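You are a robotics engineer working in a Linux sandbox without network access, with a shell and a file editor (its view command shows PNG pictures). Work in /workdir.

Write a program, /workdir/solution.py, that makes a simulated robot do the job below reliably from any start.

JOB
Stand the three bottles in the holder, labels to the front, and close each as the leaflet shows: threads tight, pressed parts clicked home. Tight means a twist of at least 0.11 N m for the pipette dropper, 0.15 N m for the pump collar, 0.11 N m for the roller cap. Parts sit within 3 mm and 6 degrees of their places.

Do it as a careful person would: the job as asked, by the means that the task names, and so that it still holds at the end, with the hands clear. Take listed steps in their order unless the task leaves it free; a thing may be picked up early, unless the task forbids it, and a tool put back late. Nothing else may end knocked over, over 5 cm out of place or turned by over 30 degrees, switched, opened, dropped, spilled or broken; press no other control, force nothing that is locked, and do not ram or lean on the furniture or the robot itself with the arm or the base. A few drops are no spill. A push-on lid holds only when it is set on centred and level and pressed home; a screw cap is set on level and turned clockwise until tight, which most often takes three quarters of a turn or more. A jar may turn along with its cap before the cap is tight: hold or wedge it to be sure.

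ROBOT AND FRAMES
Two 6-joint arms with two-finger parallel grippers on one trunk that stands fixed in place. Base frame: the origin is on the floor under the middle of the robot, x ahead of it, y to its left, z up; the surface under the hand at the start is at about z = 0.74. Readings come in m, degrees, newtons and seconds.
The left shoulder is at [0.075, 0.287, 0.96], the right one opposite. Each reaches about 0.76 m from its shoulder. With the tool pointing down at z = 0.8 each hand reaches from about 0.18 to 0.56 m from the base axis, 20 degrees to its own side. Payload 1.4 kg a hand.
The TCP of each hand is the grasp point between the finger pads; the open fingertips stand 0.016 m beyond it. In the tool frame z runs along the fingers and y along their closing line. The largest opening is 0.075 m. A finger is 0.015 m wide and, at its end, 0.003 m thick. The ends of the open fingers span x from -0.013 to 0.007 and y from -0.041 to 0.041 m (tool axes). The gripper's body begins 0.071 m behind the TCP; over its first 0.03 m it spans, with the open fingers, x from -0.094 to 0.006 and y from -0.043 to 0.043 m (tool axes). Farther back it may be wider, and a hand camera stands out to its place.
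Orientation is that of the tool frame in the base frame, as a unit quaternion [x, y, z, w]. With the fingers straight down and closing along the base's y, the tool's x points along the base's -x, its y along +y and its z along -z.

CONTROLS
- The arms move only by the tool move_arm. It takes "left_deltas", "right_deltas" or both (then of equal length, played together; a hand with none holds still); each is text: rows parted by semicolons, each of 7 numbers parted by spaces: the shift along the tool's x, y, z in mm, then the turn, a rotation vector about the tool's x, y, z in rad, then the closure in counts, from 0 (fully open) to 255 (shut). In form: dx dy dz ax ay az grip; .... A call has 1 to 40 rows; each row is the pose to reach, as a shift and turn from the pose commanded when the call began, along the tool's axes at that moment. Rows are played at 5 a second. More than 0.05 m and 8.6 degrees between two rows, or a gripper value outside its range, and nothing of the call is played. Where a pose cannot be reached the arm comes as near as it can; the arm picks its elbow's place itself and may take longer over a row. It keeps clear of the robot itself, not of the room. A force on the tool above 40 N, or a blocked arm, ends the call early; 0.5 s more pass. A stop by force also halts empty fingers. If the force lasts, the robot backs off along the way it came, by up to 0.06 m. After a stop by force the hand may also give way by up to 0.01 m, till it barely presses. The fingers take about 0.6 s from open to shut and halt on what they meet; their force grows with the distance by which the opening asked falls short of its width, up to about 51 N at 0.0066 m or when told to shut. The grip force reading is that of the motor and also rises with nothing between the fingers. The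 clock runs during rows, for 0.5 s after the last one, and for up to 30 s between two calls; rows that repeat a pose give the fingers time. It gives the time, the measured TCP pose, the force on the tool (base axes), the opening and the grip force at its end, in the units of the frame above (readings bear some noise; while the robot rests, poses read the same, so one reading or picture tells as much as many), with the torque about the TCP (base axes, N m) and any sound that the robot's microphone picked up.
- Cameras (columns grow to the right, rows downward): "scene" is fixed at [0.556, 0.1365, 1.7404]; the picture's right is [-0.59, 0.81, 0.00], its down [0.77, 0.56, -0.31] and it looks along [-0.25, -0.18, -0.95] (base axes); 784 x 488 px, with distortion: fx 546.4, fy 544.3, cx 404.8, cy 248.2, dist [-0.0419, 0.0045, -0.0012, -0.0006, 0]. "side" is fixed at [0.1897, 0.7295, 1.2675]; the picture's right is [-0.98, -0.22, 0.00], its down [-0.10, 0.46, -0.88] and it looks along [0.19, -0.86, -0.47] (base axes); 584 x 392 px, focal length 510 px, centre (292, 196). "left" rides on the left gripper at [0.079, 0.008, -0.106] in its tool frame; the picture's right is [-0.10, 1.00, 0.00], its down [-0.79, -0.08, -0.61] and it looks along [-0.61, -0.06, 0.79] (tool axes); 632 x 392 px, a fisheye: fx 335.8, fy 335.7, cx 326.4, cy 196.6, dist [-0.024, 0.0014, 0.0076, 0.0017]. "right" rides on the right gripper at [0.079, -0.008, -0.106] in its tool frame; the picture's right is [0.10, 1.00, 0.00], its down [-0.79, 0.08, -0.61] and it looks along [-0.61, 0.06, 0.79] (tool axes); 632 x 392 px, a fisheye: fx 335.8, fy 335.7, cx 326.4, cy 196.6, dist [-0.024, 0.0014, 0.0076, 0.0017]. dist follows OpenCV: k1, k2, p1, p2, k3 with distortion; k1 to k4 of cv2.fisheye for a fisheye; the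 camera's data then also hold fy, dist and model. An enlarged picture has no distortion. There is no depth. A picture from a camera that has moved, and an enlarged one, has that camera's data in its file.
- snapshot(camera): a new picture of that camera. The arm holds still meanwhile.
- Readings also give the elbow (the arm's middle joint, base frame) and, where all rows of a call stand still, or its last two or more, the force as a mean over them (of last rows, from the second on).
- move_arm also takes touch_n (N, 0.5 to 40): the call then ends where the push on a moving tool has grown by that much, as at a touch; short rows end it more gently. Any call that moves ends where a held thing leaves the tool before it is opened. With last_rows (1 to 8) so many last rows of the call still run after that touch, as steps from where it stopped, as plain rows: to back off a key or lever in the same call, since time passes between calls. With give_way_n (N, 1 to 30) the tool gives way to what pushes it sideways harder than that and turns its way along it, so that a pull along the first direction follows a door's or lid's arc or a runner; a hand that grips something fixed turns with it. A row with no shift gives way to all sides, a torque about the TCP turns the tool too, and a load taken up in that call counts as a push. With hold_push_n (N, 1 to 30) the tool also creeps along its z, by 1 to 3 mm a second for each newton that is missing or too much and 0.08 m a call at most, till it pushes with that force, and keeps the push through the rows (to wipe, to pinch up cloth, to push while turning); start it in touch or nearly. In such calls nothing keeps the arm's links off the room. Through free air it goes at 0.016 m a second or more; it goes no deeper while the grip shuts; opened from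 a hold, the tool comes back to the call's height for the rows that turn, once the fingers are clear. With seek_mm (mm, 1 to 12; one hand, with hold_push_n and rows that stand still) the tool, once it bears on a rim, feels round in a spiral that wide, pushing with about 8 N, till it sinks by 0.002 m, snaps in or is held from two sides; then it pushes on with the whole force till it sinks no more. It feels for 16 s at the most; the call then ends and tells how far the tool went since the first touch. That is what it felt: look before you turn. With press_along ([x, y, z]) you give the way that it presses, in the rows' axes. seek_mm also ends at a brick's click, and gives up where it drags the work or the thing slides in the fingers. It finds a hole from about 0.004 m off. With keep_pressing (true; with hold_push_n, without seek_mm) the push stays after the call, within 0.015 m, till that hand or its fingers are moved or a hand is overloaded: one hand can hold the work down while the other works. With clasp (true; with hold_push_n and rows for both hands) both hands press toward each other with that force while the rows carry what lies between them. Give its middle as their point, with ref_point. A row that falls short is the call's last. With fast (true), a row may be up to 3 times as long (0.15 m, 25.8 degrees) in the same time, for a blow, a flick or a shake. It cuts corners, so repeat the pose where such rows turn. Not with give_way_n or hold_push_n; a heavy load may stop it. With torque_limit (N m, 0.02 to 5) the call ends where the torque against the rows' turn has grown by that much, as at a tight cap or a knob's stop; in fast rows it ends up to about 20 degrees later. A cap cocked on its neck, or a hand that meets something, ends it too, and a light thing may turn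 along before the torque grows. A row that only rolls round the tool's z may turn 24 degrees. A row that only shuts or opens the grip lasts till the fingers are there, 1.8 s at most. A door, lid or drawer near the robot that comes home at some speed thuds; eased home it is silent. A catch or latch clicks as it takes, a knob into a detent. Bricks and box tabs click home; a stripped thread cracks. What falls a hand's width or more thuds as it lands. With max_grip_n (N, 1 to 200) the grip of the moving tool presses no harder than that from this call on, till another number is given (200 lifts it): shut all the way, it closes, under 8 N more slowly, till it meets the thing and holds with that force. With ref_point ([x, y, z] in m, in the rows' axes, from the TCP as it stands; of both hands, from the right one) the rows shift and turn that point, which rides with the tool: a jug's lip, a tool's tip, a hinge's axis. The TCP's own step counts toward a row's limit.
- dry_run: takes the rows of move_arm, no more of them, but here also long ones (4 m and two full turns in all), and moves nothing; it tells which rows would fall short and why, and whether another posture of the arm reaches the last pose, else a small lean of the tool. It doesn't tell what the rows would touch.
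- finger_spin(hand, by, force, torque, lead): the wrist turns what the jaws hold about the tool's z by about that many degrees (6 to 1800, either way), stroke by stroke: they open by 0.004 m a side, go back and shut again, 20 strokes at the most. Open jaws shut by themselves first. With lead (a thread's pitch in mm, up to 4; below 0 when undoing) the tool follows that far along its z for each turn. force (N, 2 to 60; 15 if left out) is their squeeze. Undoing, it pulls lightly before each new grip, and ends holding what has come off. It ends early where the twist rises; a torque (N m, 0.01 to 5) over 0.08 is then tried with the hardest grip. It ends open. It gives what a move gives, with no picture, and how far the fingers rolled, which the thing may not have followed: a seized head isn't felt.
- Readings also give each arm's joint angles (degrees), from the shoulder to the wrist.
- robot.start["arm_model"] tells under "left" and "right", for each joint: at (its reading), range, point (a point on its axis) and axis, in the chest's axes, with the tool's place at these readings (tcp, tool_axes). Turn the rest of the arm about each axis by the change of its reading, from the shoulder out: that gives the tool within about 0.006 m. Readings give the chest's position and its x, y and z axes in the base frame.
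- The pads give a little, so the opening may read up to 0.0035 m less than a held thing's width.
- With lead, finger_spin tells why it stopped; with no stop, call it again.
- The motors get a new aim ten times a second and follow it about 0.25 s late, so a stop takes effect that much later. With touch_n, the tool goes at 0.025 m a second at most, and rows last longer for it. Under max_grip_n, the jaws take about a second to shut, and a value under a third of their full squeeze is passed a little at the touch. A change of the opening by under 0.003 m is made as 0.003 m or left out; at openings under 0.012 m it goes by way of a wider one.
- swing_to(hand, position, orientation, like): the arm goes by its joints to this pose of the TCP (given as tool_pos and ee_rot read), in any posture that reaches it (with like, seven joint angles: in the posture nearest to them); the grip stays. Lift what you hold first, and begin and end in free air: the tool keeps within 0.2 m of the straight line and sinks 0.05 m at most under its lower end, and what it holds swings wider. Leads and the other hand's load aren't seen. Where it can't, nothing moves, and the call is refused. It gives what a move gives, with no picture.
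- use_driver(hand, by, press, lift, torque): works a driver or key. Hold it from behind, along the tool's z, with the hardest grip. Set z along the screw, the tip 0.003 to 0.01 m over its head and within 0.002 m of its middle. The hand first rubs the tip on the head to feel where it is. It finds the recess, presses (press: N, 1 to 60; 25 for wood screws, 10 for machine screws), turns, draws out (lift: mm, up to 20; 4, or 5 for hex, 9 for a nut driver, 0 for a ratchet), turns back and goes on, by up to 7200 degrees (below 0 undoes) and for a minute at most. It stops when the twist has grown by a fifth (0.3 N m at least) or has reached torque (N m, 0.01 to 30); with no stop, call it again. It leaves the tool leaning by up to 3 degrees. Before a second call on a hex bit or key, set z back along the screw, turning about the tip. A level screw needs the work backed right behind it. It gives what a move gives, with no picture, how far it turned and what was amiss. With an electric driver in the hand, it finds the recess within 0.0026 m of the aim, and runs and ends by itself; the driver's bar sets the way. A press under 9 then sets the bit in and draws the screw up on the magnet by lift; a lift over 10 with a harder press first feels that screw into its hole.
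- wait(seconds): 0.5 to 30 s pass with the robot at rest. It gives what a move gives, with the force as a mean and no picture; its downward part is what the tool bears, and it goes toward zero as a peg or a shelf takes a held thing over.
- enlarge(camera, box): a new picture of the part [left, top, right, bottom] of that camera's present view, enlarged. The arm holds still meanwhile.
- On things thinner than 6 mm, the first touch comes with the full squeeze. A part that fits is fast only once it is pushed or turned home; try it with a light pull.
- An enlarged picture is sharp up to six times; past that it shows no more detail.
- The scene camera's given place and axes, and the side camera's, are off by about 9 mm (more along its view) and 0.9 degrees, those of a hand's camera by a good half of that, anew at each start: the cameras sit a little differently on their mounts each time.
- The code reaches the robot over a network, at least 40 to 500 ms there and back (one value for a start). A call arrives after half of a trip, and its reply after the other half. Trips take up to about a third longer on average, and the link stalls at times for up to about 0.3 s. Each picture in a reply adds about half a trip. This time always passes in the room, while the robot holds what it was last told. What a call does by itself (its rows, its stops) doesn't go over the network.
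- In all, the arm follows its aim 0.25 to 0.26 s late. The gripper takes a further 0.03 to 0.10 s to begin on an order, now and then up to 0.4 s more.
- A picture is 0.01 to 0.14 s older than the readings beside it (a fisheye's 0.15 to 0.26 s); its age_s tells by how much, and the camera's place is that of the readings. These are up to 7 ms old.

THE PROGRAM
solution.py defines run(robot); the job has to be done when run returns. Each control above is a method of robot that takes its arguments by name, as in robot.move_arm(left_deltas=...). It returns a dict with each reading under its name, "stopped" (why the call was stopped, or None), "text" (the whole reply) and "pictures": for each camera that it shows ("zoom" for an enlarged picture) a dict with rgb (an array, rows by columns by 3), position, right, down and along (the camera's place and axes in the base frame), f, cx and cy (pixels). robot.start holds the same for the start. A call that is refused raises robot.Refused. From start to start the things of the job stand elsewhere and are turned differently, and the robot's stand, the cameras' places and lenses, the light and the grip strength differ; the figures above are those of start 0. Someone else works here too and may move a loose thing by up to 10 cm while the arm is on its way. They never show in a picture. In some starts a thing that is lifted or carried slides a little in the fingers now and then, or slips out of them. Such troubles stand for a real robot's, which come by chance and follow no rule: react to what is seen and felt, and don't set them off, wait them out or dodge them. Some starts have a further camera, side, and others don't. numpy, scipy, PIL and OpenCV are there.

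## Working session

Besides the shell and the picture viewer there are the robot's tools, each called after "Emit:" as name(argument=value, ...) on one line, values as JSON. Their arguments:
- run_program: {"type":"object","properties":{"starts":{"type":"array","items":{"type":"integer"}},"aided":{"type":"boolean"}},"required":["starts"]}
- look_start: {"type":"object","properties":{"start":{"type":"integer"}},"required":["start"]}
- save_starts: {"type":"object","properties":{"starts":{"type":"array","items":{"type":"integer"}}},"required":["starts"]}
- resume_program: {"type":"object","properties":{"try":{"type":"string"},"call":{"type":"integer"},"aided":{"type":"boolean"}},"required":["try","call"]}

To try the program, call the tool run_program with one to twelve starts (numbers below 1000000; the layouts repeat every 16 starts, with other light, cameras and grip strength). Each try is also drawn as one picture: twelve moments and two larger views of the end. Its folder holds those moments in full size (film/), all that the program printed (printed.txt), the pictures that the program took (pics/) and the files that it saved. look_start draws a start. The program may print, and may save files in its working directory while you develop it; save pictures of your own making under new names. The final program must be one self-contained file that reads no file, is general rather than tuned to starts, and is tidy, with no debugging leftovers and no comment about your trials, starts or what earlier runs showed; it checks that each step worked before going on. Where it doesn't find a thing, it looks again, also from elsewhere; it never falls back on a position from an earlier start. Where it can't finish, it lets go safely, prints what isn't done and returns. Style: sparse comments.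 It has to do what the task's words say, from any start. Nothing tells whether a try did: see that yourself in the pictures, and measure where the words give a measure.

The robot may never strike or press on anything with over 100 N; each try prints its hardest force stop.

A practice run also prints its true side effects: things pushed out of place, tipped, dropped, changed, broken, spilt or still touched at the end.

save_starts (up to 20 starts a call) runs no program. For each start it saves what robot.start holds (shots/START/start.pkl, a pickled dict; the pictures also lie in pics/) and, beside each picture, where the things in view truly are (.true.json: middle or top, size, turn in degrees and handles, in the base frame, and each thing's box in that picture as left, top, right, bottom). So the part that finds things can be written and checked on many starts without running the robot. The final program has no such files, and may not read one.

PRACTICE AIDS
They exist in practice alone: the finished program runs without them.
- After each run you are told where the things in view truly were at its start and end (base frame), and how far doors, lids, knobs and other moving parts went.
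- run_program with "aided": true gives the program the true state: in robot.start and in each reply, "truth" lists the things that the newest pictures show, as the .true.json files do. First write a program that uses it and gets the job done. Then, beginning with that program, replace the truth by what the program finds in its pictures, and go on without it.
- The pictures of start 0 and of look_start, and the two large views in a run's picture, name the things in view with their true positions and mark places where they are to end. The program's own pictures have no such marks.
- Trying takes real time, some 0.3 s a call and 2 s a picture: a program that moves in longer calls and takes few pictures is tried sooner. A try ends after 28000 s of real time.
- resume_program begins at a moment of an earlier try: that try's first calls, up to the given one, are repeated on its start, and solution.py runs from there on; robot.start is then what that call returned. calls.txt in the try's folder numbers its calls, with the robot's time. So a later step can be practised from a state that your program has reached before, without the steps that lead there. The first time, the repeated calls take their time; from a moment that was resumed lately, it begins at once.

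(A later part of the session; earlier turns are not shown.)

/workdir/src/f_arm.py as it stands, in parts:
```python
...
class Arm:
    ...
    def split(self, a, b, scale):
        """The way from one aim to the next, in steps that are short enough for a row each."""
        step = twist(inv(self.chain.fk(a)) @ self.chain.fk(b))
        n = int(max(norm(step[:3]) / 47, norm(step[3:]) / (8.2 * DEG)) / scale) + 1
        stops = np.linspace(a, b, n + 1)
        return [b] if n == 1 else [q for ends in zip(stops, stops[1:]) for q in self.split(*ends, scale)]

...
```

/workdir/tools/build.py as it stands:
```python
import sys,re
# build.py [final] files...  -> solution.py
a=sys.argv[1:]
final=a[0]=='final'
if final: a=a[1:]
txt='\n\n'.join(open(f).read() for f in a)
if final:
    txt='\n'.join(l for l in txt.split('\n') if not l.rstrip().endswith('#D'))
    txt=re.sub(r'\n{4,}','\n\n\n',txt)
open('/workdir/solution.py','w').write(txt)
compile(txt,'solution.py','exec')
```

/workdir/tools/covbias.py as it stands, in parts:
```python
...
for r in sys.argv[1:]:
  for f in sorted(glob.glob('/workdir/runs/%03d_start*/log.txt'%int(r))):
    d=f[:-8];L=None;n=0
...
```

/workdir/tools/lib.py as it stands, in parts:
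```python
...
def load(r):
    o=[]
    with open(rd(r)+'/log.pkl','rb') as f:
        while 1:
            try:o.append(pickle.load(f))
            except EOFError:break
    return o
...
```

```bash
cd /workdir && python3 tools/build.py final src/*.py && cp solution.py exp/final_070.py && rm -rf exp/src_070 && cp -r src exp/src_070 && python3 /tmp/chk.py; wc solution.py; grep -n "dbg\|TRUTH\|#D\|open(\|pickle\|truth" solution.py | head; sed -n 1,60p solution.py
```

```text
unused top ['run']
undefined []
attr never read []
unused arg edges eye
131
  2516  15305 117217 solution.py
"""Stands three show bottles in their holder and closes them as the leaflet shows."""
from contextlib import suppress
from copy import copy
from itertools import product

import cv2
import numpy as np
from scipy import ndimage
from scipy.linalg import block_diag
from scipy.spatial import cKDTree
from scipy.spatial.transform import Rotation

# Lengths are in millimetres and angles in radians; poses are 4x4 matrices.
DEG = np.pi / 180
UP = np.array([0.0, 0.0, 1.0])
TABLE = 740.0
FINGERS_DOWN = np.diag([-1.0, 1.0, -1.0])


class Failed(Exception):
    """A step didn't work."""


class Lost(Failed):
    """A thing wasn't found anywhere."""


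class Stuck(Failed):
    """A thing can't be taken as long as the others stay where they are."""


# ---------------------------------------------------------------- geometry

def rot(v):
    return cv2.Rodrigues(np.asarray(v, float).reshape(3, 1))[0]


def rotvec(R):
    return Rotation.from_matrix(R[:3, :3]).as_rotvec()


def rot_z(a):
    return rot([0, 0, a])


def pose(p=(0, 0, 0), R=None):
    T = np.eye(4)
    T[:3, 3] = p
    if R is not None:
        T[:3, :3] = R
    return T


def inv(T):
    return pose(-T[:3, :3].T @ T[:3, 3], T[:3, :3].T)


def apply(T, P):
    return np.asarray(P, float) @ T[:3, :3].T + T[:3, 3]
```

```bash
cd /workdir && cat src/k_job.py
```

```text
# ---------------------------------------------------------------- the job

def advance(cell, part):
    """Does the next step that the part needs."""
    seat = cell.seats[part.name]
    look_for_missed(cell)
    if part.name in CLOSURES and not part.known and part.last_seen is None:
        uncover(cell, part)
    for thing in (cell.holder, seat.base, part):
        find(cell, thing)
    if stands(part.pose()):
        find_label(cell, part)
    part.fastened &= part.parent is seat.base
    if part.name in SCREWED and seat.has(part):
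        screw(cell, part, seat)
    elif part.name in PRESSED and seat.has(part) and part.just_set and not part.fastened:
        part.just_set = False
        press_in_place(cell, part, seat)
    elif not is_home(cell, part):
        grasp, spot = plan_leg(cell, part)
        pick(cell, grasp)
        MARK('held ' + grasp.part.name)  #D
        if spot is not None:
            return put_down(cell, grasp.arm, spot)
        part.just_set = True
        set_in(cell, grasp.arm, seat)
        if part.name in PRESSED and not grasp.hold.side:
            press(cell, grasp.arm, seat)
        leave_in(cell, grasp.arm, seat)
    if part.name in BOTTLES and seat.has(part):
        if len(part.faces) == 1:
            part.forget_label()
        find_label(cell, part)
    part.home = is_home(cell, part)
    if part.home and part.name in BOTTLES:
        seat.assume_height(part, 0, 0.2)
    elif part.home:
        part.put(seat.base, seat.local, doubt(0.1, 0.1, 0.1, 0))


def uncover(cell, part):
    """A part that hasn't shown yet may be under one that lies on its side; that one is set aside."""
    for other in cell.known():
        if other.loose() and not stands(other.pose()):
            part.last_seen = np.r_[other.centre()[:2], TABLE]
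            cost, grasp, spot = plan_carry(cell, other, aside=True)
            if np.isfinite(cost):
                pick(cell, grasp)
                return put_down(cell, grasp.arm, spot)


def is_home(cell, part):
    seat = cell.seats[part.name]
    if part.name in PRESSED:
        return part.known and part.fastened and part.parent is seat.base
    return part.known and seat.has(part) and seat.offset(part)[2] < 3 and (part.fastened or part.name not in SCREWED)


def recover(cell):
    """After a step that failed: puts down what a hand still holds, opens it and draws it up."""
    cell.call("wait", seconds=0.5)
    cell.forget_aims()
    for arm in cell.arms:
        part = arm.held
        if part and arm.grasp.hold.width - 6 < arm.width < arm.grasp.width() + 4:
            seat = cell.seats[part.name]
            if norm(seat.offset(part)[:2]) < 4 and seat.offset(part)[2] < max(seat.caught, seat.entry - 2):
                leave_in(cell, arm, seat)
            elif part.name in CLOSURES and drags_bottle(cell, arm, seat):
                bear_down(arm, seat.offset(part)[2], 3, 3)
                leave_in(cell, arm, seat)
            elif not (part.name == "pump" and stands(part.pose()) and hang_in_rack(cell, arm)):
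                put_down(cell, arm, safe_spot(cell, arm), anyhow=True)
        elif part:
            arm.grasp = None
            part.lose()
        if arm.opening < arm.width + 1:
            let_go(arm, min(WIDEST, max(arm.width + 13, 30)))
        arm.follow(arm.steps(arm.q, cell.lifted(arm, arm.q, TABLE + 140), 12))


def hang_in_rack(cell, arm):
    """The pump can't stand on its tube."""
    seat = Seat(cell.things["rack"], ON_RACK["pump"][0][:3, 3], *CLOSURES["pump"][2:])
    with suppress(Failed):
        set_in(cell, arm, seat)
        leave_in(cell, arm, seat)
    return not arm.held


def safe_spot(cell, arm):
    part, hold = arm.held, arm.grasp.hold
    room, options = cell.room(part), []
    for spot in cell.spots(part, False) + [np.r_[part.centre()[:2] - [90, 0], TABLE]]:
        for turn in SPINS[free_turns(room, part, hold, spot)][::2]:
            T = rested(part, hold, spot, turn)
            options.append((posture_cost(arm, room, T @ inv(part.local), hold.opening, 25), T))
    if not options:
        raise Failed("there is no room to put the %s down" % part.name)
    return min(options, key=lambda option: option[0])[1]


def attempt(cell, step, *arguments):
    """Runs a step; if it fails, gets the hands free and returns the trouble."""
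    try:
        step(cell, *arguments)
    except Failed as trouble:
        dbg('TROUBLE', trouble)  #D
        for _ in range(3):
            with suppress(Failed):
                recover(cell)
                break
        return trouble


def comes_after(name):
    """The parts that have to be home before this one goes on."""
    if name in BOTTLES:
        return []
    bottle, order = CLOSURES[name][0], list(CLOSURES)
    return [bottle] + [other for other in order[:order.index(name)] if CLOSURES[other][0] == bottle]


def work(cell, patience, troubles):
    """Keeps doing the next step of the first part that isn't home and can go on. One that is stuck waits a step."""
    stuck = []
    while True:
        ready = [name for name in patience if patience[name] > 0 and not cell.things[name].home
                 and all(cell.things[other].home for other in comes_after(name))]
        if not ready:
            return
        name = min(ready, key=stuck.count)
        MARK(name)  #D
        trouble = attempt(cell, advance, cell.things[name])
        patience[name] -= np.inf if isinstance(trouble, Lost) else 2 if trouble else 1
        stuck = stuck + [name] * isinstance(trouble, Stuck) if trouble else []
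        if trouble:
            troubles[name] = trouble


def inspect(cell):
    """Looks once more at the bottles and what tops them, from a second side where the first leaves a doubt."""
    tops = {bottle: cell.things[name] for name, (bottle, *_) in CLOSURES.items() if cell.things[name].home}
    unsure = list(tops.values())
    for turn, arm in ((turn, arm) for turn in (0, 0.8, -0.8) for arm in cell.arms):
        if unsure and lookout(cell, arm, raised(cell.holder.pose(), 70)[:3, 3], turn, 260, 28 * DEG):
            cell.look(arm, cell.holder.place(), 260, cell.holder)
            unsure = [part for part in unsure if not (
                all(cell.look(arm, part.centre(), part.span + 60, part.parent, part)) and is_home(cell, part))]
    for part in unsure:
        part.lose()


def run(robot):
    cell = Cell(robot)
    patience, troubles = dict.fromkeys([*BOTTLES, *CLOSURES], 18), {}
    attempt(cell, survey)
    work(cell, patience, troubles)
    attempt(cell, inspect)
    work(cell, patience, troubles)
    for arm in cell.arms:
        attempt(cell, Cell.park, arm)
    for name in patience:
        if not cell.things[name].home:
            print("Not done: the %s (%s)." % (name, troubles.get(name, "it didn't get home")))
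```

Emit:
run_program(starts=[1060,1061,1062,1063,1064,1065,1066,1067,1068,1069,1070,1071])

```text
start 1060: the program ran to its end; ended at 1260 s after 583 calls; force stops 0; side effects: none; picture: runs/070_start1060/film.png
truly, at the start (base frame, m): capping holder middle [0.544, -0.163, 0.758], turned -22.0 degrees; dropper show bottle middle [0.587, 0.021, 0.781], turned -126.0 degrees; spray show bottle middle [0.579, 0.13, 0.781], turned -126.0 degrees; roller show bottle middle [0.64, 0.086, 0.781], turned -126.0 degrees; spray pump middle [0.602, -0.401, 0.789], turned -85.0 degrees; neck wiper middle [0.528, -0.322, 0.75], turned -85.0 degrees; pipette dropper middle [0.487, -0.451, 0.757], turned 82.0 degrees; pump collar middle [0.537, -0.421, 0.751], turned -85.0 degrees; spray button middle [0.46, -0.378, 0.751], turned -85.0 degrees; spray cover middle [0.525, 0.169, 0.767], turned -126.0 degrees; roller ball middle [0.532, -0.371, 0.755], turned -85.0 degrees; roller cap middle [0.494, 0.088, 0.759], turned -126.0 degrees; closure tray middle [0.527, -0.372, 0.774], turned -85.0 degrees; show bottle tray middle [0.559, 0.093, 0.745], turned -126.0 degrees
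truly, at the end (base frame, m): capping holder middle [0.544, -0.163, 0.758], turned -22.0 degrees; dropper show bottle middle [0.486, -0.135, 0.791], turned -25.0 degrees; spray show bottle middle [0.545, -0.159, 0.791], turned -22.0 degrees; roller show bottle middle [0.605, -0.183, 0.791], turned -25.0 degrees; spray pump middle [0.544, -0.159, 0.809], turned -70.0 degrees; neck wiper middle [0.486, -0.135, 0.827], turned -61.0 degrees; pipette dropper middle [0.486, -0.135, 0.815], turned 170.0 degrees; pump collar middle [0.545, -0.159, 0.827], turned -116.0 degrees; spray button middle [0.544, -0.159, 0.85], turned -59.0 degrees; spray cover middle [0.545, -0.159, 0.84], turned -160.0 degrees; roller ball middle [0.605, -0.183, 0.831], turned -73.0 degrees; roller cap middle [0.605, -0.183, 0.832], turned -162.0 degrees

start 1061: the program ran to its end; ended at 969 s after 527 calls; force stops 0; side effects: none; picture: runs/070_start1061/film.png
truly, at the start (base frame, m): capping holder middle [0.441, -0.154, 0.758], turned 21.0 degrees; dropper show bottle middle [0.527, 0.104, 0.781], turned -76.0 degrees; spray show bottle middle [0.439, 0.169, 0.781], turned -76.0 degrees; roller show bottle middle [0.512, 0.187, 0.781], turned -76.0 degrees; spray pump middle [0.492, -0.384, 0.789], turned -88.0 degrees; neck wiper middle [0.422, -0.3, 0.75], turned -88.0 degrees; pipette dropper middle [0.337, -0.38, 0.756], turned 74.0 degrees; pump collar middle [0.426, -0.4, 0.751], turned -88.0 degrees; spray button middle [0.351, -0.353, 0.751], turned -88.0 degrees; spray cover middle [0.374, 0.153, 0.767], turned -76.0 degrees; roller ball middle [0.424, -0.35, 0.755], turned -88.0 degrees; roller cap middle [0.415, 0.077, 0.759], turned -76.0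 degrees; closure tray middle [0.419, -0.35, 0.774], turned -88.0 degrees; face cloth middle [0.596, 0.366, 0.758], its own corners [[0.694, 0.454, 0.756], [0.505, 0.455, 0.747], [0.496, 0.303, 0.747], [0.694, 0.276, 0.751]], 39% lying open; face cloth tray middle [0.595, 0.365, 0.76], turned -90.0 degrees; show bottle tray middle [0.454, 0.13, 0.745], turned -76.0 degrees
truly, at the end (base frame, m): capping holder middle [0.441, -0.154, 0.758], turned 21.0 degrees; dropper show bottle middle [0.38, -0.173, 0.791], turned 19.0 degrees; spray show bottle middle [0.439, -0.15, 0.791], turned 21.0 degrees; roller show bottle middle [0.499, -0.127, 0.791], turned 19.0 degrees; spray pump middle [0.439, -0.15, 0.809], turned -53.0 degrees; neck wiper middle [0.38, -0.173, 0.827], turned -64.0 degrees; pipette dropper middle [0.38, -0.173, 0.815], turned -45.0 degrees; pump collar middle [0.439, -0.15, 0.827], turned -84.0 degrees; spray button middle [0.439, -0.15, 0.85], turned -57.0 degrees; spray cover middle [0.439, -0.15, 0.84], turned -109.0 degrees; roller ball middle [0.499, -0.127, 0.831], turned -71.0 degrees; roller cap middle [0.499, -0.127, 0.832], turned -109.0 degrees

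start 1062: the program ran to its end; ended at 899 s after 499 calls; force stops 0; side effects: none; picture: runs/070_start1062/film.png
truly, at the start (base frame, m): capping holder middle [0.426, -0.129, 0.758], turned -63.0 degrees; dropper show bottle middle [0.52, 0.117, 0.781], turned -79.0 degrees; spray show bottle middle [0.435, 0.186, 0.781], turned -79.0 degrees; roller show bottle middle [0.509, 0.201, 0.781], turned -79.0 degrees; spray pump middle [0.492, -0.406, 0.789], turned -90.0 degrees; neck wiper middle [0.425, -0.32, 0.751], turned -91.0 degrees; pipette dropper middle [0.379, -0.333, 0.756], turned -56.0 degrees; pump collar middle [0.425, -0.42, 0.751], turned -90.0 degrees; spray button middle [0.352, -0.37, 0.751], turned -90.0 degrees; spray cover middle [0.369, 0.173, 0.767], turned -79.0 degrees; roller ball middle [0.425, -0.37, 0.755], turned -90.0 degrees; roller cap middle [0.407, 0.095, 0.759], turned -79.0 degrees; closure tray middle [0.42, -0.37, 0.774], turned -90.0 degrees; face cloth middle [0.596, 0.366, 0.758], its own corners [[0.694, 0.454, 0.756], [0.505, 0.455, 0.747], [0.496, 0.303, 0.747], [0.694, 0.276, 0.751]], 39% lying open; face cloth tray middle [0.595, 0.365, 0.76], turned -90.0 degrees; show bottle tray middle [0.448, 0.146, 0.745], turned -79.0 degrees
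truly, at the end (base frame, m): capping holder middle [0.426, -0.129, 0.758], turned -63.0 degrees; dropper show bottle middle [0.401, -0.07, 0.791], turned -65.0 degrees; spray show bottle middle [0.429, -0.127, 0.791], turned -63.0 degrees; roller show bottle middle [0.459, -0.183, 0.791], turned -63.0 degrees; spray pump middle [0.429, -0.127, 0.809], turned -59.0 degrees; neck wiper middle [0.401, -0.07, 0.827], turned -55.0 degrees; pipette dropper middle [0.401, -0.07, 0.815], turned -89.0 degrees; pump collar middle [0.429, -0.127, 0.827], turned -77.0 degrees; spray button middle [0.429, -0.127, 0.85], turned -51.0 degrees; spray cover middle [0.429, -0.127, 0.84], turned -112.0 degrees; roller ball middle [0.459, -0.183, 0.831], turned -71.0 degrees; roller cap middle [0.459, -0.183, 0.832], turned -111.0 degrees

start 1063: the program ran to its end; ended at 1007 s after 541 calls; force stops 0; side effects: none; picture: runs/070_start1063/film.png
truly, at the start (base frame, m): capping holder middle [0.461, -0.114, 0.758], turned -36.0 degrees; dropper show bottle middle [0.533, 0.044, 0.781], turned -92.0 degrees; spray show bottle middle [0.466, 0.13, 0.781], turned -92.0 degrees; roller show bottle middle [0.541, 0.127, 0.781], turned -92.0 degrees; spray pump middle [0.485, -0.381, 0.789], turned -91.0 degrees; neck wiper middle [0.42, -0.293, 0.75], turned -91.0 degrees; pipette dropper middle [0.345, -0.366, 0.756], turned 34.0 degrees; pump collar middle [0.418, -0.393, 0.751], turned -91.0 degrees; spray button middle [0.35, -0.34, 0.752], turned -91.0 degrees; spray cover middle [0.399, 0.132, 0.767], turned -92.0 degrees; roller ball middle [0.419, -0.343, 0.755], turned -91.0 degrees; roller cap middle [0.418, 0.047, 0.759], turned -92.0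 degrees; closure tray middle [0.414, -0.343, 0.774], turned -91.0 degrees; face cloth middle [0.596, 0.366, 0.758], its own corners [[0.694, 0.454, 0.756], [0.505, 0.455, 0.747], [0.496, 0.303, 0.747], [0.694, 0.276, 0.751]], 39% lying open; face cloth tray middle [0.595, 0.365, 0.76], turned -90.0 degrees; show bottle tray middle [0.47, 0.088, 0.745], turned -92.0 degrees
truly, at the end (base frame, m): capping holder middle [0.461, -0.114, 0.758], turned -36.0 degrees; dropper show bottle middle [0.411, -0.074, 0.791], turned -38.0 degrees; spray show bottle middle [0.463, -0.111, 0.791], turned -36.0 degrees; roller show bottle middle [0.516, -0.148, 0.791], turned -38.0 degrees; spray pump middle [0.463, -0.111, 0.809], turned -38.0 degrees; neck wiper middle [0.411, -0.074, 0.827], turned -52.0 degrees; pipette dropper middle [0.411, -0.074, 0.815], turned -126.0 degrees; pump collar middle [0.463, -0.111, 0.827], turned -56.0 degrees; spray button middle [0.463, -0.111, 0.85], turned -55.0 degrees; spray cover middle [0.463, -0.111, 0.84], turned -120.0 degrees; roller ball middle [0.516, -0.148, 0.831], turned -70.0 degrees; roller cap middle [0.516, -0.148, 0.832], turned -132.0 degrees

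start 1064: the program ran to its end; ended at 933 s after 513 calls; force stops 0; side effects: none; picture: runs/070_start1064/film.png
truly, at the start (base frame, m): capping holder middle [0.392, 0.003, 0.758], turned -97.0 degrees; dropper show bottle middle [0.485, 0.188, 0.781], turned -105.0 degrees; spray show bottle middle [0.438, 0.287, 0.781], turned -105.0 degrees; roller show bottle middle [0.511, 0.268, 0.781], turned -105.0 degrees; spray pump middle [0.481, -0.295, 0.789], turned -91.0 degrees; neck wiper middle [0.415, -0.208, 0.75], turned -91.0 degrees; pipette dropper middle [0.483, -0.184, 0.764], turned 162.0 degrees; pump collar middle [0.414, -0.308, 0.751], turned -91.0 degrees; spray button middle [0.342, -0.257, 0.751], turned -91.0 degrees; spray cover middle [0.373, 0.304, 0.767], turned -105.0 degrees; roller ball middle [0.415, -0.258, 0.755], turned -91.0 degrees; roller cap middle [0.373, 0.217, 0.759], turned -105.0 degrees; show bottle tray middle [0.432, 0.245, 0.745], turned -105.0 degrees; closure tray middle [0.41, -0.258, 0.774], turned -91.0 degrees; face cloth middle [0.596, 0.466, 0.758], its own corners [[0.694, 0.554, 0.756], [0.505, 0.555, 0.747], [0.496, 0.403, 0.747], [0.694, 0.376, 0.751]], 39% lying open; face cloth tray middle [0.595, 0.465, 0.76], turned -90.0 degrees
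truly, at the end (base frame, m): capping holder middle [0.392, 0.003, 0.758], turned -97.0 degrees; dropper show bottle middle [0.403, 0.066, 0.791], turned -99.0 degrees; spray show bottle middle [0.395, 0.003, 0.791], turned -97.0 degrees; roller show bottle middle [0.388, -0.061, 0.791], turned -99.0 degrees; spray pump middle [0.395, 0.003, 0.809], turned -64.0 degrees; neck wiper middle [0.403, 0.066, 0.827], turned -61.0 degrees; pipette dropper middle [0.403, 0.066, 0.815], turned -154.0 degrees; pump collar middle [0.395, 0.003, 0.827], turned -27.0 degrees; spray button middle [0.395, 0.003, 0.85], turned -59.0 degrees; spray cover middle [0.395, 0.003, 0.84], turned -143.0 degrees; roller ball middle [0.388, -0.061, 0.831], turned -50.0 degrees; roller cap middle [0.388, -0.061, 0.832], turned -144.0 degrees

start 1065: the program ran to its end; ended at 1088 s after 520 calls; force stops 0; side effects: none; picture: runs/070_start1065/film.png
truly, at the start (base frame, m): capping holder middle [0.469, -0.193, 0.758], turned 124.0 degrees; dropper show bottle middle [0.517, 0.06, 0.781], turned -88.0 degrees; spray show bottle middle [0.444, 0.142, 0.781], turned -88.0 degrees; roller show bottle middle [0.519, 0.144, 0.781], turned -88.0 degrees; spray pump middle [0.486, -0.453, 0.789], turned -93.0 degrees; neck wiper middle [0.423, -0.363, 0.75], turned -93.0 degrees; pipette dropper middle [0.358, -0.434, 0.756], turned -3.0 degrees; pump collar middle [0.418, -0.463, 0.751], turned -93.0 degrees; spray button middle [0.348, -0.409, 0.751], turned -93.0 degrees; spray cover middle [0.377, 0.139, 0.767], turned -88.0 degrees; roller ball middle [0.421, -0.413, 0.755], turned -93.0 degrees; roller cap middle [0.402, 0.056, 0.759], turned -88.0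 degrees; closure tray middle [0.416, -0.413, 0.774], turned -93.0 degrees; face cloth middle [0.596, 0.316, 0.758], its own corners [[0.694, 0.404, 0.756], [0.505, 0.405, 0.747], [0.496, 0.253, 0.747], [0.694, 0.226, 0.751]], 39% lying open; show bottle leaflet middle [0.689, -0.291, 0.873], turned -90.0 degrees; face cloth tray middle [0.595, 0.315, 0.76], turned -90.0 degrees
truly, at the end (base frame, m): capping holder middle [0.469, -0.193, 0.758], turned 124.0 degrees; dropper show bottle middle [0.501, -0.249, 0.791], turned 121.0 degrees; spray show bottle middle [0.465, -0.195, 0.791], turned 124.0 degrees; roller show bottle middle [0.43, -0.142, 0.791], turned 121.0 degrees; spray pump middle [0.465, -0.196, 0.809], turned -76.0 degrees; neck wiper middle [0.501, -0.249, 0.827], turned -89.0 degrees; pipette dropper middle [0.501, -0.249, 0.815], turned 13.0 degrees; pump collar middle [0.465, -0.195, 0.827], turned -75.0 degrees; spray button middle [0.465, -0.196, 0.85], turned -56.0 degrees; spray cover middle [0.465, -0.195, 0.84], turned -119.0 degrees; roller ball middle [0.43, -0.142, 0.831], turned -70.0 degrees; roller cap middle [0.43, -0.142, 0.832], turned -115.0 degrees

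start 1066: the program ran to its end; ended at 931 s after 498 calls; force stops 0; side effects: none; picture: runs/070_start1066/film.png
truly, at the start (base frame, m): capping holder middle [0.478, -0.116, 0.758], turned -64.0 degrees; dropper show bottle middle [0.557, 0.09, 0.781], turned -100.0 degrees; spray show bottle middle [0.503, 0.184, 0.781], turned -100.0 degrees; roller show bottle middle [0.577, 0.172, 0.781], turned -100.0 degrees; spray pump middle [0.545, -0.405, 0.789], turned -88.0 degrees; neck wiper middle [0.475, -0.322, 0.75], turned -88.0 degrees; pipette dropper middle [0.414, -0.499, 0.753], turned -96.0 degrees; pump collar middle [0.479, -0.422, 0.751], turned -88.0 degrees; spray button middle [0.404, -0.375, 0.751], turned -88.0 degrees; spray cover middle [0.437, 0.196, 0.767], turned -100.0 degrees; roller ball middle [0.477, -0.372, 0.755], turned -88.0 degrees; roller cap middle [0.444, 0.109, 0.759], turned -100.0 degrees; closure tray middle [0.472, -0.372, 0.774], turned -88.0 degrees; face cloth middle [0.646, 0.366, 0.758], its own corners [[0.744, 0.454, 0.756], [0.555, 0.455, 0.747], [0.546, 0.303, 0.747], [0.744, 0.276, 0.751]], 39% lying open; face cloth tray middle [0.645, 0.365, 0.76], turned -90.0 degrees; show bottle tray middle [0.501, 0.142, 0.745], turned -100.0 degrees
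truly, at the end (base frame, m): capping holder middle [0.478, -0.116, 0.758], turned -64.0 degrees; dropper show bottle middle [0.454, -0.057, 0.791], turned -67.0 degrees; spray show bottle middle [0.481, -0.114, 0.791], turned -64.0 degrees; roller show bottle middle [0.51, -0.172, 0.791], turned -66.0 degrees; spray pump middle [0.481, -0.115, 0.809], turned -15.0 degrees; neck wiper middle [0.454, -0.057, 0.827], turned -75.0 degrees; pipette dropper middle [0.454, -0.057, 0.815], turned -26.0 degrees; pump collar middle [0.481, -0.114, 0.827], turned -63.0 degrees; spray button middle [0.481, -0.115, 0.85], turned -50.0 degrees; spray cover middle [0.481, -0.114, 0.84], turned -126.0 degrees; roller ball middle [0.51, -0.172, 0.831], turned -65.0 degrees; roller cap middle [0.51, -0.172, 0.832], turned -117.0 degrees

start 1067: the program ran to its end; ended at 1392 s after 624 calls; force stops 0; side effects: none; picture: runs/070_start1067/film.png
truly, at the start (base frame, m): capping holder middle [0.586, -0.122, 0.758], turned -85.0 degrees; dropper show bottle middle [0.584, 0.105, 0.781], turned -88.0 degrees; spray show bottle middle [0.511, 0.187, 0.781], turned -88.0 degrees; roller show bottle middle [0.586, 0.189, 0.781], turned -88.0 degrees; spray pump middle [0.603, -0.382, 0.789], turned -81.0 degrees; neck wiper middle [0.523, -0.307, 0.75], turned -81.0 degrees; pipette dropper middle [0.461, -0.321, 0.757], turned 155.0 degrees; pump collar middle [0.539, -0.406, 0.751], turned -81.0 degrees; spray button middle [0.459, -0.368, 0.751], turned -81.0 degrees; spray cover middle [0.444, 0.184, 0.767], turned -88.0 degrees; roller ball middle [0.531, -0.357, 0.755], turned -81.0 degrees; roller cap middle [0.469, 0.101, 0.759], turned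 -88.0 degrees; closure tray middle [0.526, -0.357, 0.774], turned -81.0 degrees; show bottle tray middle [0.518, 0.145, 0.745], turned -88.0 degrees
truly, at the end (base frame, m): capping holder middle [0.586, -0.122, 0.758], turned -85.0 degrees; dropper show bottle middle [0.584, -0.058, 0.791], turned -87.0 degrees; spray show bottle middle [0.589, -0.122, 0.791], turned -85.0 degrees; roller show bottle middle [0.596, -0.186, 0.791], turned -87.0 degrees; spray pump middle [0.589, -0.121, 0.809], turned -57.0 degrees; neck wiper middle [0.584, -0.058, 0.827], turned -57.0 degrees; pipette dropper middle [0.584, -0.058, 0.815], turned 73.0 degrees; pump collar middle [0.589, -0.122, 0.827], turned -71.0 degrees; spray button middle [0.589, -0.121, 0.85], turned -47.0 degrees; spray cover middle [0.589, -0.122, 0.84], turned -112.0 degrees; roller ball middle [0.596, -0.186, 0.831], turned -88.0 degrees; roller cap middle [0.596, -0.186, 0.832], turned -124.0 degrees

start 1068: the program ran to its end; ended at 1095 s after 557 calls; force stops 0; side effects: none; picture: runs/070_start1068/film.png
truly, at the start (base frame, m): capping holder middle [0.499, 0.06, 0.758], turned -11.0 degrees; dropper show bottle middle [0.604, 0.236, 0.781], turned -88.0 degrees; spray show bottle middle [0.53, 0.317, 0.781], turned -88.0 degrees; roller show bottle middle [0.605, 0.32, 0.781], turned -88.0 degrees; spray pump middle [0.582, -0.255, 0.789], turned -100.0 degrees; neck wiper middle [0.531, -0.158, 0.75], turned -100.0 degrees; pipette dropper middle [0.524, -0.269, 0.761], turned 15.0 degrees; pump collar middle [0.513, -0.257, 0.751], turned -100.0 degrees; spray button middle [0.45, -0.195, 0.751], turned -100.0 degrees; spray cover middle [0.463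, 0.314, 0.767], turned -88.0 degrees; roller ball middle [0.522, -0.208, 0.755], turned -100.0 degrees; roller cap middle [0.489, 0.231, 0.759], turned -88.0 degrees; closure tray middle [0.517, -0.207, 0.774], turned -100.0 degrees
truly, at the end (base frame, m): capping holder middle [0.499, 0.06, 0.758], turned -11.0 degrees; dropper show bottle middle [0.437, 0.076, 0.791], turned -14.0 degrees; spray show bottle middle [0.499, 0.063, 0.791], turned -11.0 degrees; roller show bottle middle [0.562, 0.051, 0.791], turned -13.0 degrees; spray pump middle [0.499, 0.063, 0.809], turned -94.0 degrees; neck wiper middle [0.437, 0.076, 0.827], turned -56.0 degrees; pipette dropper middle [0.437, 0.076, 0.815], turned 175.0 degrees; pump collar middle [0.499, 0.063, 0.827], turned -71.0 degrees; spray button middle [0.499, 0.063, 0.85], turned -73.0 degrees; spray cover middle [0.499, 0.063, 0.84], turned -123.0 degrees; roller ball middle [0.562, 0.051, 0.831], turned -86.0 degrees; roller cap middle [0.562, 0.051, 0.832], turned -102.0 degrees

start 1069: the program ran to its end; ended at 960 s after 461 calls; force stops 0; side effects: none; picture: runs/070_start1069/film.png
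truly, at the start (base frame, m): capping holder middle [0.417, -0.061, 0.758], turned -34.0 degrees; dropper show bottle middle [0.506, 0.154, 0.781], turned -90.0 degrees; spray show bottle middle [0.437, 0.238, 0.781], turned -90.0 degrees; roller show bottle middle [0.512, 0.238, 0.781], turned -90.0 degrees; spray pump middle [0.494, -0.302, 0.789], turned -86.0 degrees; neck wiper middle [0.421, -0.221, 0.75], turned -86.0 degrees; pipette dropper middle [0.345, -0.335, 0.756], turned -32.0 degrees; pump collar middle [0.428, -0.321, 0.751], turned -86.0 degrees; spray button middle [0.352, -0.276, 0.751], turned -86.0 degrees; spray cover middle [0.37, 0.239, 0.767], turned -90.0 degrees; roller ball middle [0.424, -0.271, 0.755], turned -86.0 degrees; roller cap middle [0.391, 0.154, 0.759], turned -90.0 degrees; show bottle tray middle [0.441, 0.196, 0.745], turned -90.0 degrees; closure tray middle [0.419, -0.272, 0.774], turned -86.0 degrees
truly, at the end (base frame, m): capping holder middle [0.417, -0.061, 0.758], turned -34.0 degrees; dropper show bottle middle [0.366, -0.022, 0.791], turned -36.0 degrees; spray show bottle middle [0.419, -0.058, 0.791], turned -34.0 degrees; roller show bottle middle [0.473, -0.094, 0.791], turned -36.0 degrees; spray pump middle [0.419, -0.058, 0.809], turned -43.0 degrees; neck wiper middle [0.366, -0.022, 0.827], turned -53.0 degrees; pipette dropper middle [0.366, -0.022, 0.815], turned 34.0 degrees; pump collar middle [0.419, -0.058, 0.827], turned -60.0 degrees; spray button middle [0.419, -0.058, 0.85], turned -50.0 degrees; spray cover middle [0.419, -0.058, 0.84], turned -126.0 degrees; roller ball middle [0.473, -0.094, 0.831], turned -43.0 degrees; roller cap middle [0.473, -0.094, 0.832], turned -97.0 degrees

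start 1070: the program ran to its end; ended at 1134 s after 598 calls; force stops 0; side effects: none; picture: runs/070_start1070/film.png
truly, at the start (base frame, m): capping holder middle [0.522, -0.071, 0.758], turned 150.0 degrees; dropper show bottle middle [0.582, 0.172, 0.781], turned -78.0 degrees; spray show bottle middle [0.496, 0.239, 0.781], turned -78.0 degrees; roller show bottle middle [0.569, 0.255, 0.781], turned -78.0 degrees; spray pump middle [0.542, -0.306, 0.789], turned -90.0 degrees; neck wiper middle [0.475, -0.22, 0.75], turned -90.0 degrees; pipette dropper middle [0.484, -0.446, 0.753], turned 116.0 degrees; pump collar middle [0.475, -0.32, 0.751], turned -90.0 degrees; spray button middle [0.402, -0.27, 0.751], turned -90.0 degrees; spray cover middle [0.43, 0.224, 0.767], turned -78.0 degrees; roller ball middle [0.475, -0.27, 0.755], turned -90.0 degrees; roller cap middle [0.47, 0.147, 0.759], turned -78.0 degrees; closure tray middle [0.47, -0.27, 0.774], turned -90.0 degrees; show bottle tray middle [0.509, 0.199, 0.745], turned -78.0 degrees; face cloth middle [0.646, 0.466, 0.758], its own corners [[0.744, 0.554, 0.756], [0.555, 0.555, 0.747], [0.546, 0.403, 0.747], [0.744, 0.376, 0.751]], 39% lying open; face cloth tray middle [0.645, 0.465, 0.76], turned -90.0 degrees
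truly, at the end (base frame, m): capping holder middle [0.522, -0.071, 0.758], turned 150.0 degrees; dropper show bottle middle [0.576, -0.106, 0.791], turned 148.0 degrees; spray show bottle middle [0.52, -0.074, 0.791], turned 150.0 degrees; roller show bottle middle [0.465, -0.043, 0.791], turned 148.0 degrees; spray pump middle [0.52, -0.074, 0.809], turned -51.0 degrees; neck wiper middle [0.576, -0.106, 0.827], turned -83.0 degrees; pipette dropper middle [0.576, -0.106, 0.815], turned -156.0 degrees; pump collar middle [0.52, -0.074, 0.827], turned -50.0 degrees; spray button middle [0.52, -0.074, 0.85], turned -70.0 degrees; spray cover middle [0.52, -0.074, 0.84], turned -110.0 degrees; roller ball middle [0.465, -0.043, 0.831], turned -53.0 degrees; roller cap middle [0.465, -0.043, 0.832], turned -99.0 degrees

start 1071: the program ran to its end; ended at 1346 s after 682 calls; force stops 0; side effects: none; picture: runs/070_start1071/film.png
truly, at the start (base frame, m): capping holder middle [0.513, 0.033, 0.758], turned -66.0 degrees; dropper show bottle middle [0.577, 0.238, 0.781], turned -96.0 degrees; spray show bottle middle [0.515, 0.328, 0.781], turned -96.0 degrees; roller show bottle middle [0.59, 0.321, 0.781], turned -96.0 degrees; spray pump middle [0.538, -0.257, 0.789], turned -90.0 degrees; neck wiper middle [0.476, -0.166, 0.751], turned -71.0 degrees; pipette dropper middle [0.481, -0.142, 0.761], turned 31.0 degrees; pump collar middle [0.471, -0.271, 0.751], turned -90.0 degrees; spray button middle [0.398, -0.22, 0.751], turned -90.0 degrees; spray cover middle [0.448, 0.335, 0.767], turned -96.0 degrees; roller ball middle [0.471, -0.221, 0.755], turned -90.0 degrees; roller cap middle [0.462, 0.249, 0.759], turned -96.0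 degrees; closure tray middle [0.466, -0.221, 0.774], turned -90.0 degrees; show bottle tray middle [0.516, 0.286, 0.745], turned -96.0 degrees
truly, at the end (base frame, m): capping holder middle [0.513, 0.033, 0.758], turned -66.0 degrees; dropper show bottle middle [0.491, 0.093, 0.791], turned -69.0 degrees; spray show bottle middle [0.516, 0.034, 0.791], turned -66.0 degrees; roller show bottle middle [0.542, -0.024, 0.791], turned -68.0 degrees; spray pump middle [0.515, 0.034, 0.809], turned -45.0 degrees; neck wiper middle [0.491, 0.093, 0.827], turned -123.0 degrees; pipette dropper middle [0.491, 0.093, 0.815], turned 27.0 degrees; pump collar middle [0.516, 0.034, 0.827], turned -68.0 degrees; spray button middle [0.515, 0.034, 0.85], turned -73.0 degrees; spray cover middle [0.516, 0.034, 0.84], turned -135.0 degrees; roller ball middle [0.542, -0.024, 0.831], turned -61.0 degrees; roller cap middle [0.542, -0.024, 0.832], turned -126.0 degrees
```

```bash
cd /workdir && for d in runs/070_start*; do echo "$d: $(wc -c < $d/printed.txt) $(head -c 200 $d/printed.txt)"; done; ls runs/070_start1060 | head -20
```

```text
runs/070_start1060: 0 
runs/070_start1061: 0 
runs/070_start1062: 0 
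runs/070_start1063: 0 
runs/070_start1064: 0 
runs/070_start1065: 0 
runs/070_start1066: 0 
runs/070_start1067: 0 
runs/070_start1068: 0 
runs/070_start1069: 0 
runs/070_start1070: 0 
runs/070_start1071: 0 
calls.txt
film
film.png
pics
printed.txt
solution.py
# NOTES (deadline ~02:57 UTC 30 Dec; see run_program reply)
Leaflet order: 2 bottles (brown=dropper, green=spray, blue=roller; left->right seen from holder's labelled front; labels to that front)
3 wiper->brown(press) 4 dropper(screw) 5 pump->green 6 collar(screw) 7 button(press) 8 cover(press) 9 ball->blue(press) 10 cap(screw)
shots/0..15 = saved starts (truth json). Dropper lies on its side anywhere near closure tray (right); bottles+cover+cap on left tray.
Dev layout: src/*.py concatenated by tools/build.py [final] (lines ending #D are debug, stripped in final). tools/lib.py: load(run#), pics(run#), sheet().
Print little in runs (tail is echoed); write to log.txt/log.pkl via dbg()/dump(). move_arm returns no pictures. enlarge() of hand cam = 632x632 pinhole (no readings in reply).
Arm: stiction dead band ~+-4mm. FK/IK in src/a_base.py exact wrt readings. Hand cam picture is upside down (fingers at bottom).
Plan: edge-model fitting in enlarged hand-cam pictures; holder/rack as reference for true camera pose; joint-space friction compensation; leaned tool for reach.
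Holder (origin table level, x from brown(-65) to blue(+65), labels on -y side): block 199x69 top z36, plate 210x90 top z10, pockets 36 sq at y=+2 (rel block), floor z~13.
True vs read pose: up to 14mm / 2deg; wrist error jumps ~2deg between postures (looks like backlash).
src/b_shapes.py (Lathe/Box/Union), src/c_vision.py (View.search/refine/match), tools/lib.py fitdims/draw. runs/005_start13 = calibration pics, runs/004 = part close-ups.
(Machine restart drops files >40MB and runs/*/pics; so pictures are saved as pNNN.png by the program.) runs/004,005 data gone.
Finger (tool frame): tip z=16, front edge x=+6, tip flat x -6..5, back edge 45deg, inner faces diverge 2.3deg toward base, thick 2.5 tip/6.5 at z-11/21 at z-50.
```

View /workdir/runs/070_start1071/film.png

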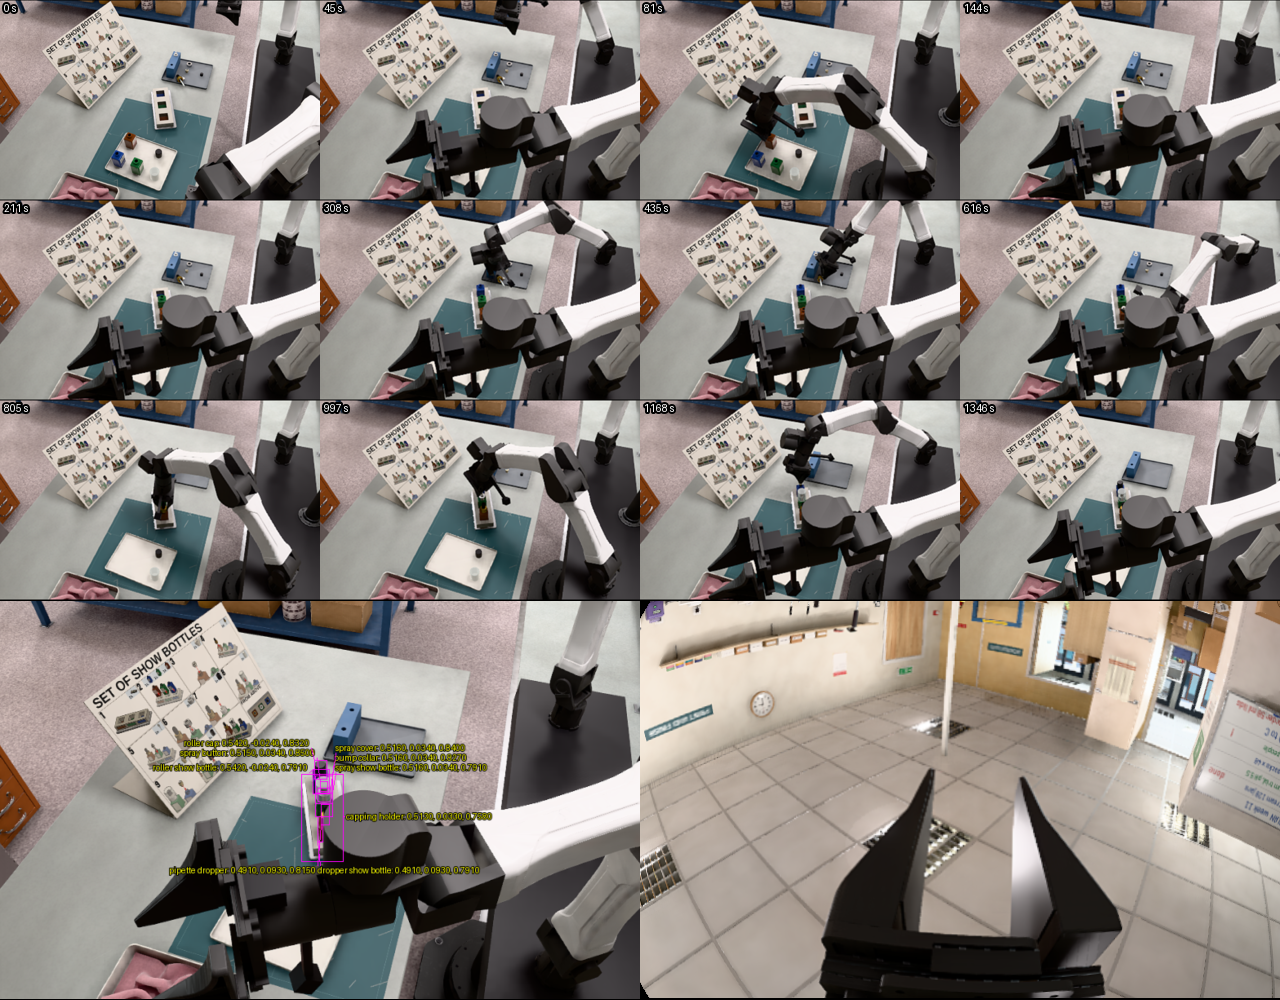

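```bash
cd /workdir && ls runs/070_start1071/pics | tail -14; tail -22 runs/070_start1071/calls.txt | cut -c1-200; cat tools/sheet.py
```

```text
720_zoom.json
720_zoom.png
726_zoom.json
726_zoom.png
733_zoom.json
733_zoom.png
736_zoom.json
736_zoom.png
737_zoom.json
737_zoom.png
738_zoom.json
738_zoom.png
739_zoom.json
739_zoom.png
661 1312.6 s move_arm
662 1312.7 s enlarge
663 1314.5 s move_arm
664 1316.1 s move_arm
665 1317.7 s move_arm
666 1319.1 s move_arm
667 1321.1 s move_arm
668 1321.2 s enlarge
669 1322.9 s move_arm
670 1323.9 s move_arm
671 1324.9 s move_arm
672 1325.9 s move_arm
673 1327.3 s move_arm
674 1328.8 s move_arm
675 1328.9 s enlarge
676 1334.5 s move_arm
677 1339.1 s move_arm
678 1339.2 s enlarge
679 1339.8 s enlarge
680 1340.3 s enlarge
681 1341.0 s enlarge
682 1345.6 s move_arm
import sys,glob,cv2,numpy as np
# sheet.py RUN.START call_from call_to [step] [size] : pictures that a final build took
r,s=sys.argv[1].split('.');d='/workdir/runs/%03d_start%s'%(int(r),s)
calls=[l.split() for l in open(d+'/calls.txt')]
E=[(int(c[0]),c[1]) for c in calls if c[-1]=='enlarge']
F=sorted([f for f in glob.glob(d+'/pics/*.png') if not f.split('/')[-1].startswith('000_')],key=lambda f:int(f.split('/')[-1].split('_')[0]))
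a,b=int(sys.argv[2]),int(sys.argv[3]);step=int(sys.argv[4]) if len(sys.argv)>4 else 1;n=int(sys.argv[5]) if len(sys.argv)>5 else 260
sel=[(c,t,f) for (c,t),f in zip(E,F) if a<=c<=b][::step]
ims=[]
for c,t,f in sel:
    im=cv2.imread(f);k=n/max(im.shape[:2]);im=cv2.resize(im,None,fx=k,fy=k,interpolation=cv2.INTER_AREA);o=np.zeros((n,n,3),np.uint8);o[:im.shape[0],:im.shape[1]]=im[:n,:n]
    cv2.putText(o,'%d %ss'%(c,t.split('.')[0]),(3,14),0,0.45,(0,255,255),1);ims.append(o)
w=1560//n
while len(ims)%w: ims.append(np.zeros((n,n,3),np.uint8))
cv2.imwrite('/workdir/v/a.jpg',np.vstack([np.hstack(ims[i:i+w]) for i in range(0,len(ims),w)]));print(len(E),len(F),len(sel))
```

```bash
cd /workdir && cat > tools/ends.py <<'EOF'
import sys,glob,cv2,numpy as np
# ends.py RUN : the inspection overview of each start of a final-build run
ims=[]
for d in sorted(glob.glob('/workdir/runs/%03d_start*'%int(sys.argv[1]))):
    F=sorted([f for f in glob.glob(d+'/pics/*zoom.png')],key=lambda f:int(f.split('/')[-1].split('_')[0]))
    import json
    best=None
    for f in F[-10:][::-1]:
        j=json.load(open(f[:-3]+'json'))
        if best is None or j['f']<best[0]*0.9: best=(j['f'],f)
    im=cv2.imread(best[1]);n=390;k=n/max(im.shape[:2]);im=cv2.resize(im[::-1,::-1] if 0 else im,None,fx=k,fy=k,interpolation=cv2.INTER_AREA);o=np.zeros((n,n,3),np.uint8);o[:im.shape[0],:im.shape[1]]=im[:n,:n]
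    cv2.putText(o,d.split('start')[1],(3,18),0,0.6,(0,255,255),2);ims.append(o)
while len(ims)%4: ims.append(np.zeros((n,n,3),np.uint8))
cv2.imwrite('/workdir/v/a.jpg',np.vstack([np.hstack(ims[i:i+4]) for i in range(0,len(ims),4)]))
EOF
cat runs/070_start1071/pics/739_zoom.json | head -c 400; python3 tools/ends.py 70
```

```text
{"position": [0.3645, 0.1239, 1.0015], "right": [0.5926, 0.8042, 0.0452], "down": [0.4891, -0.4038, 0.7731], "along": [0.64, -0.436, -0.6326], "f": 1388.2, "cx": 414.8, "cy": 272.7, "age_s": 0.192}
```

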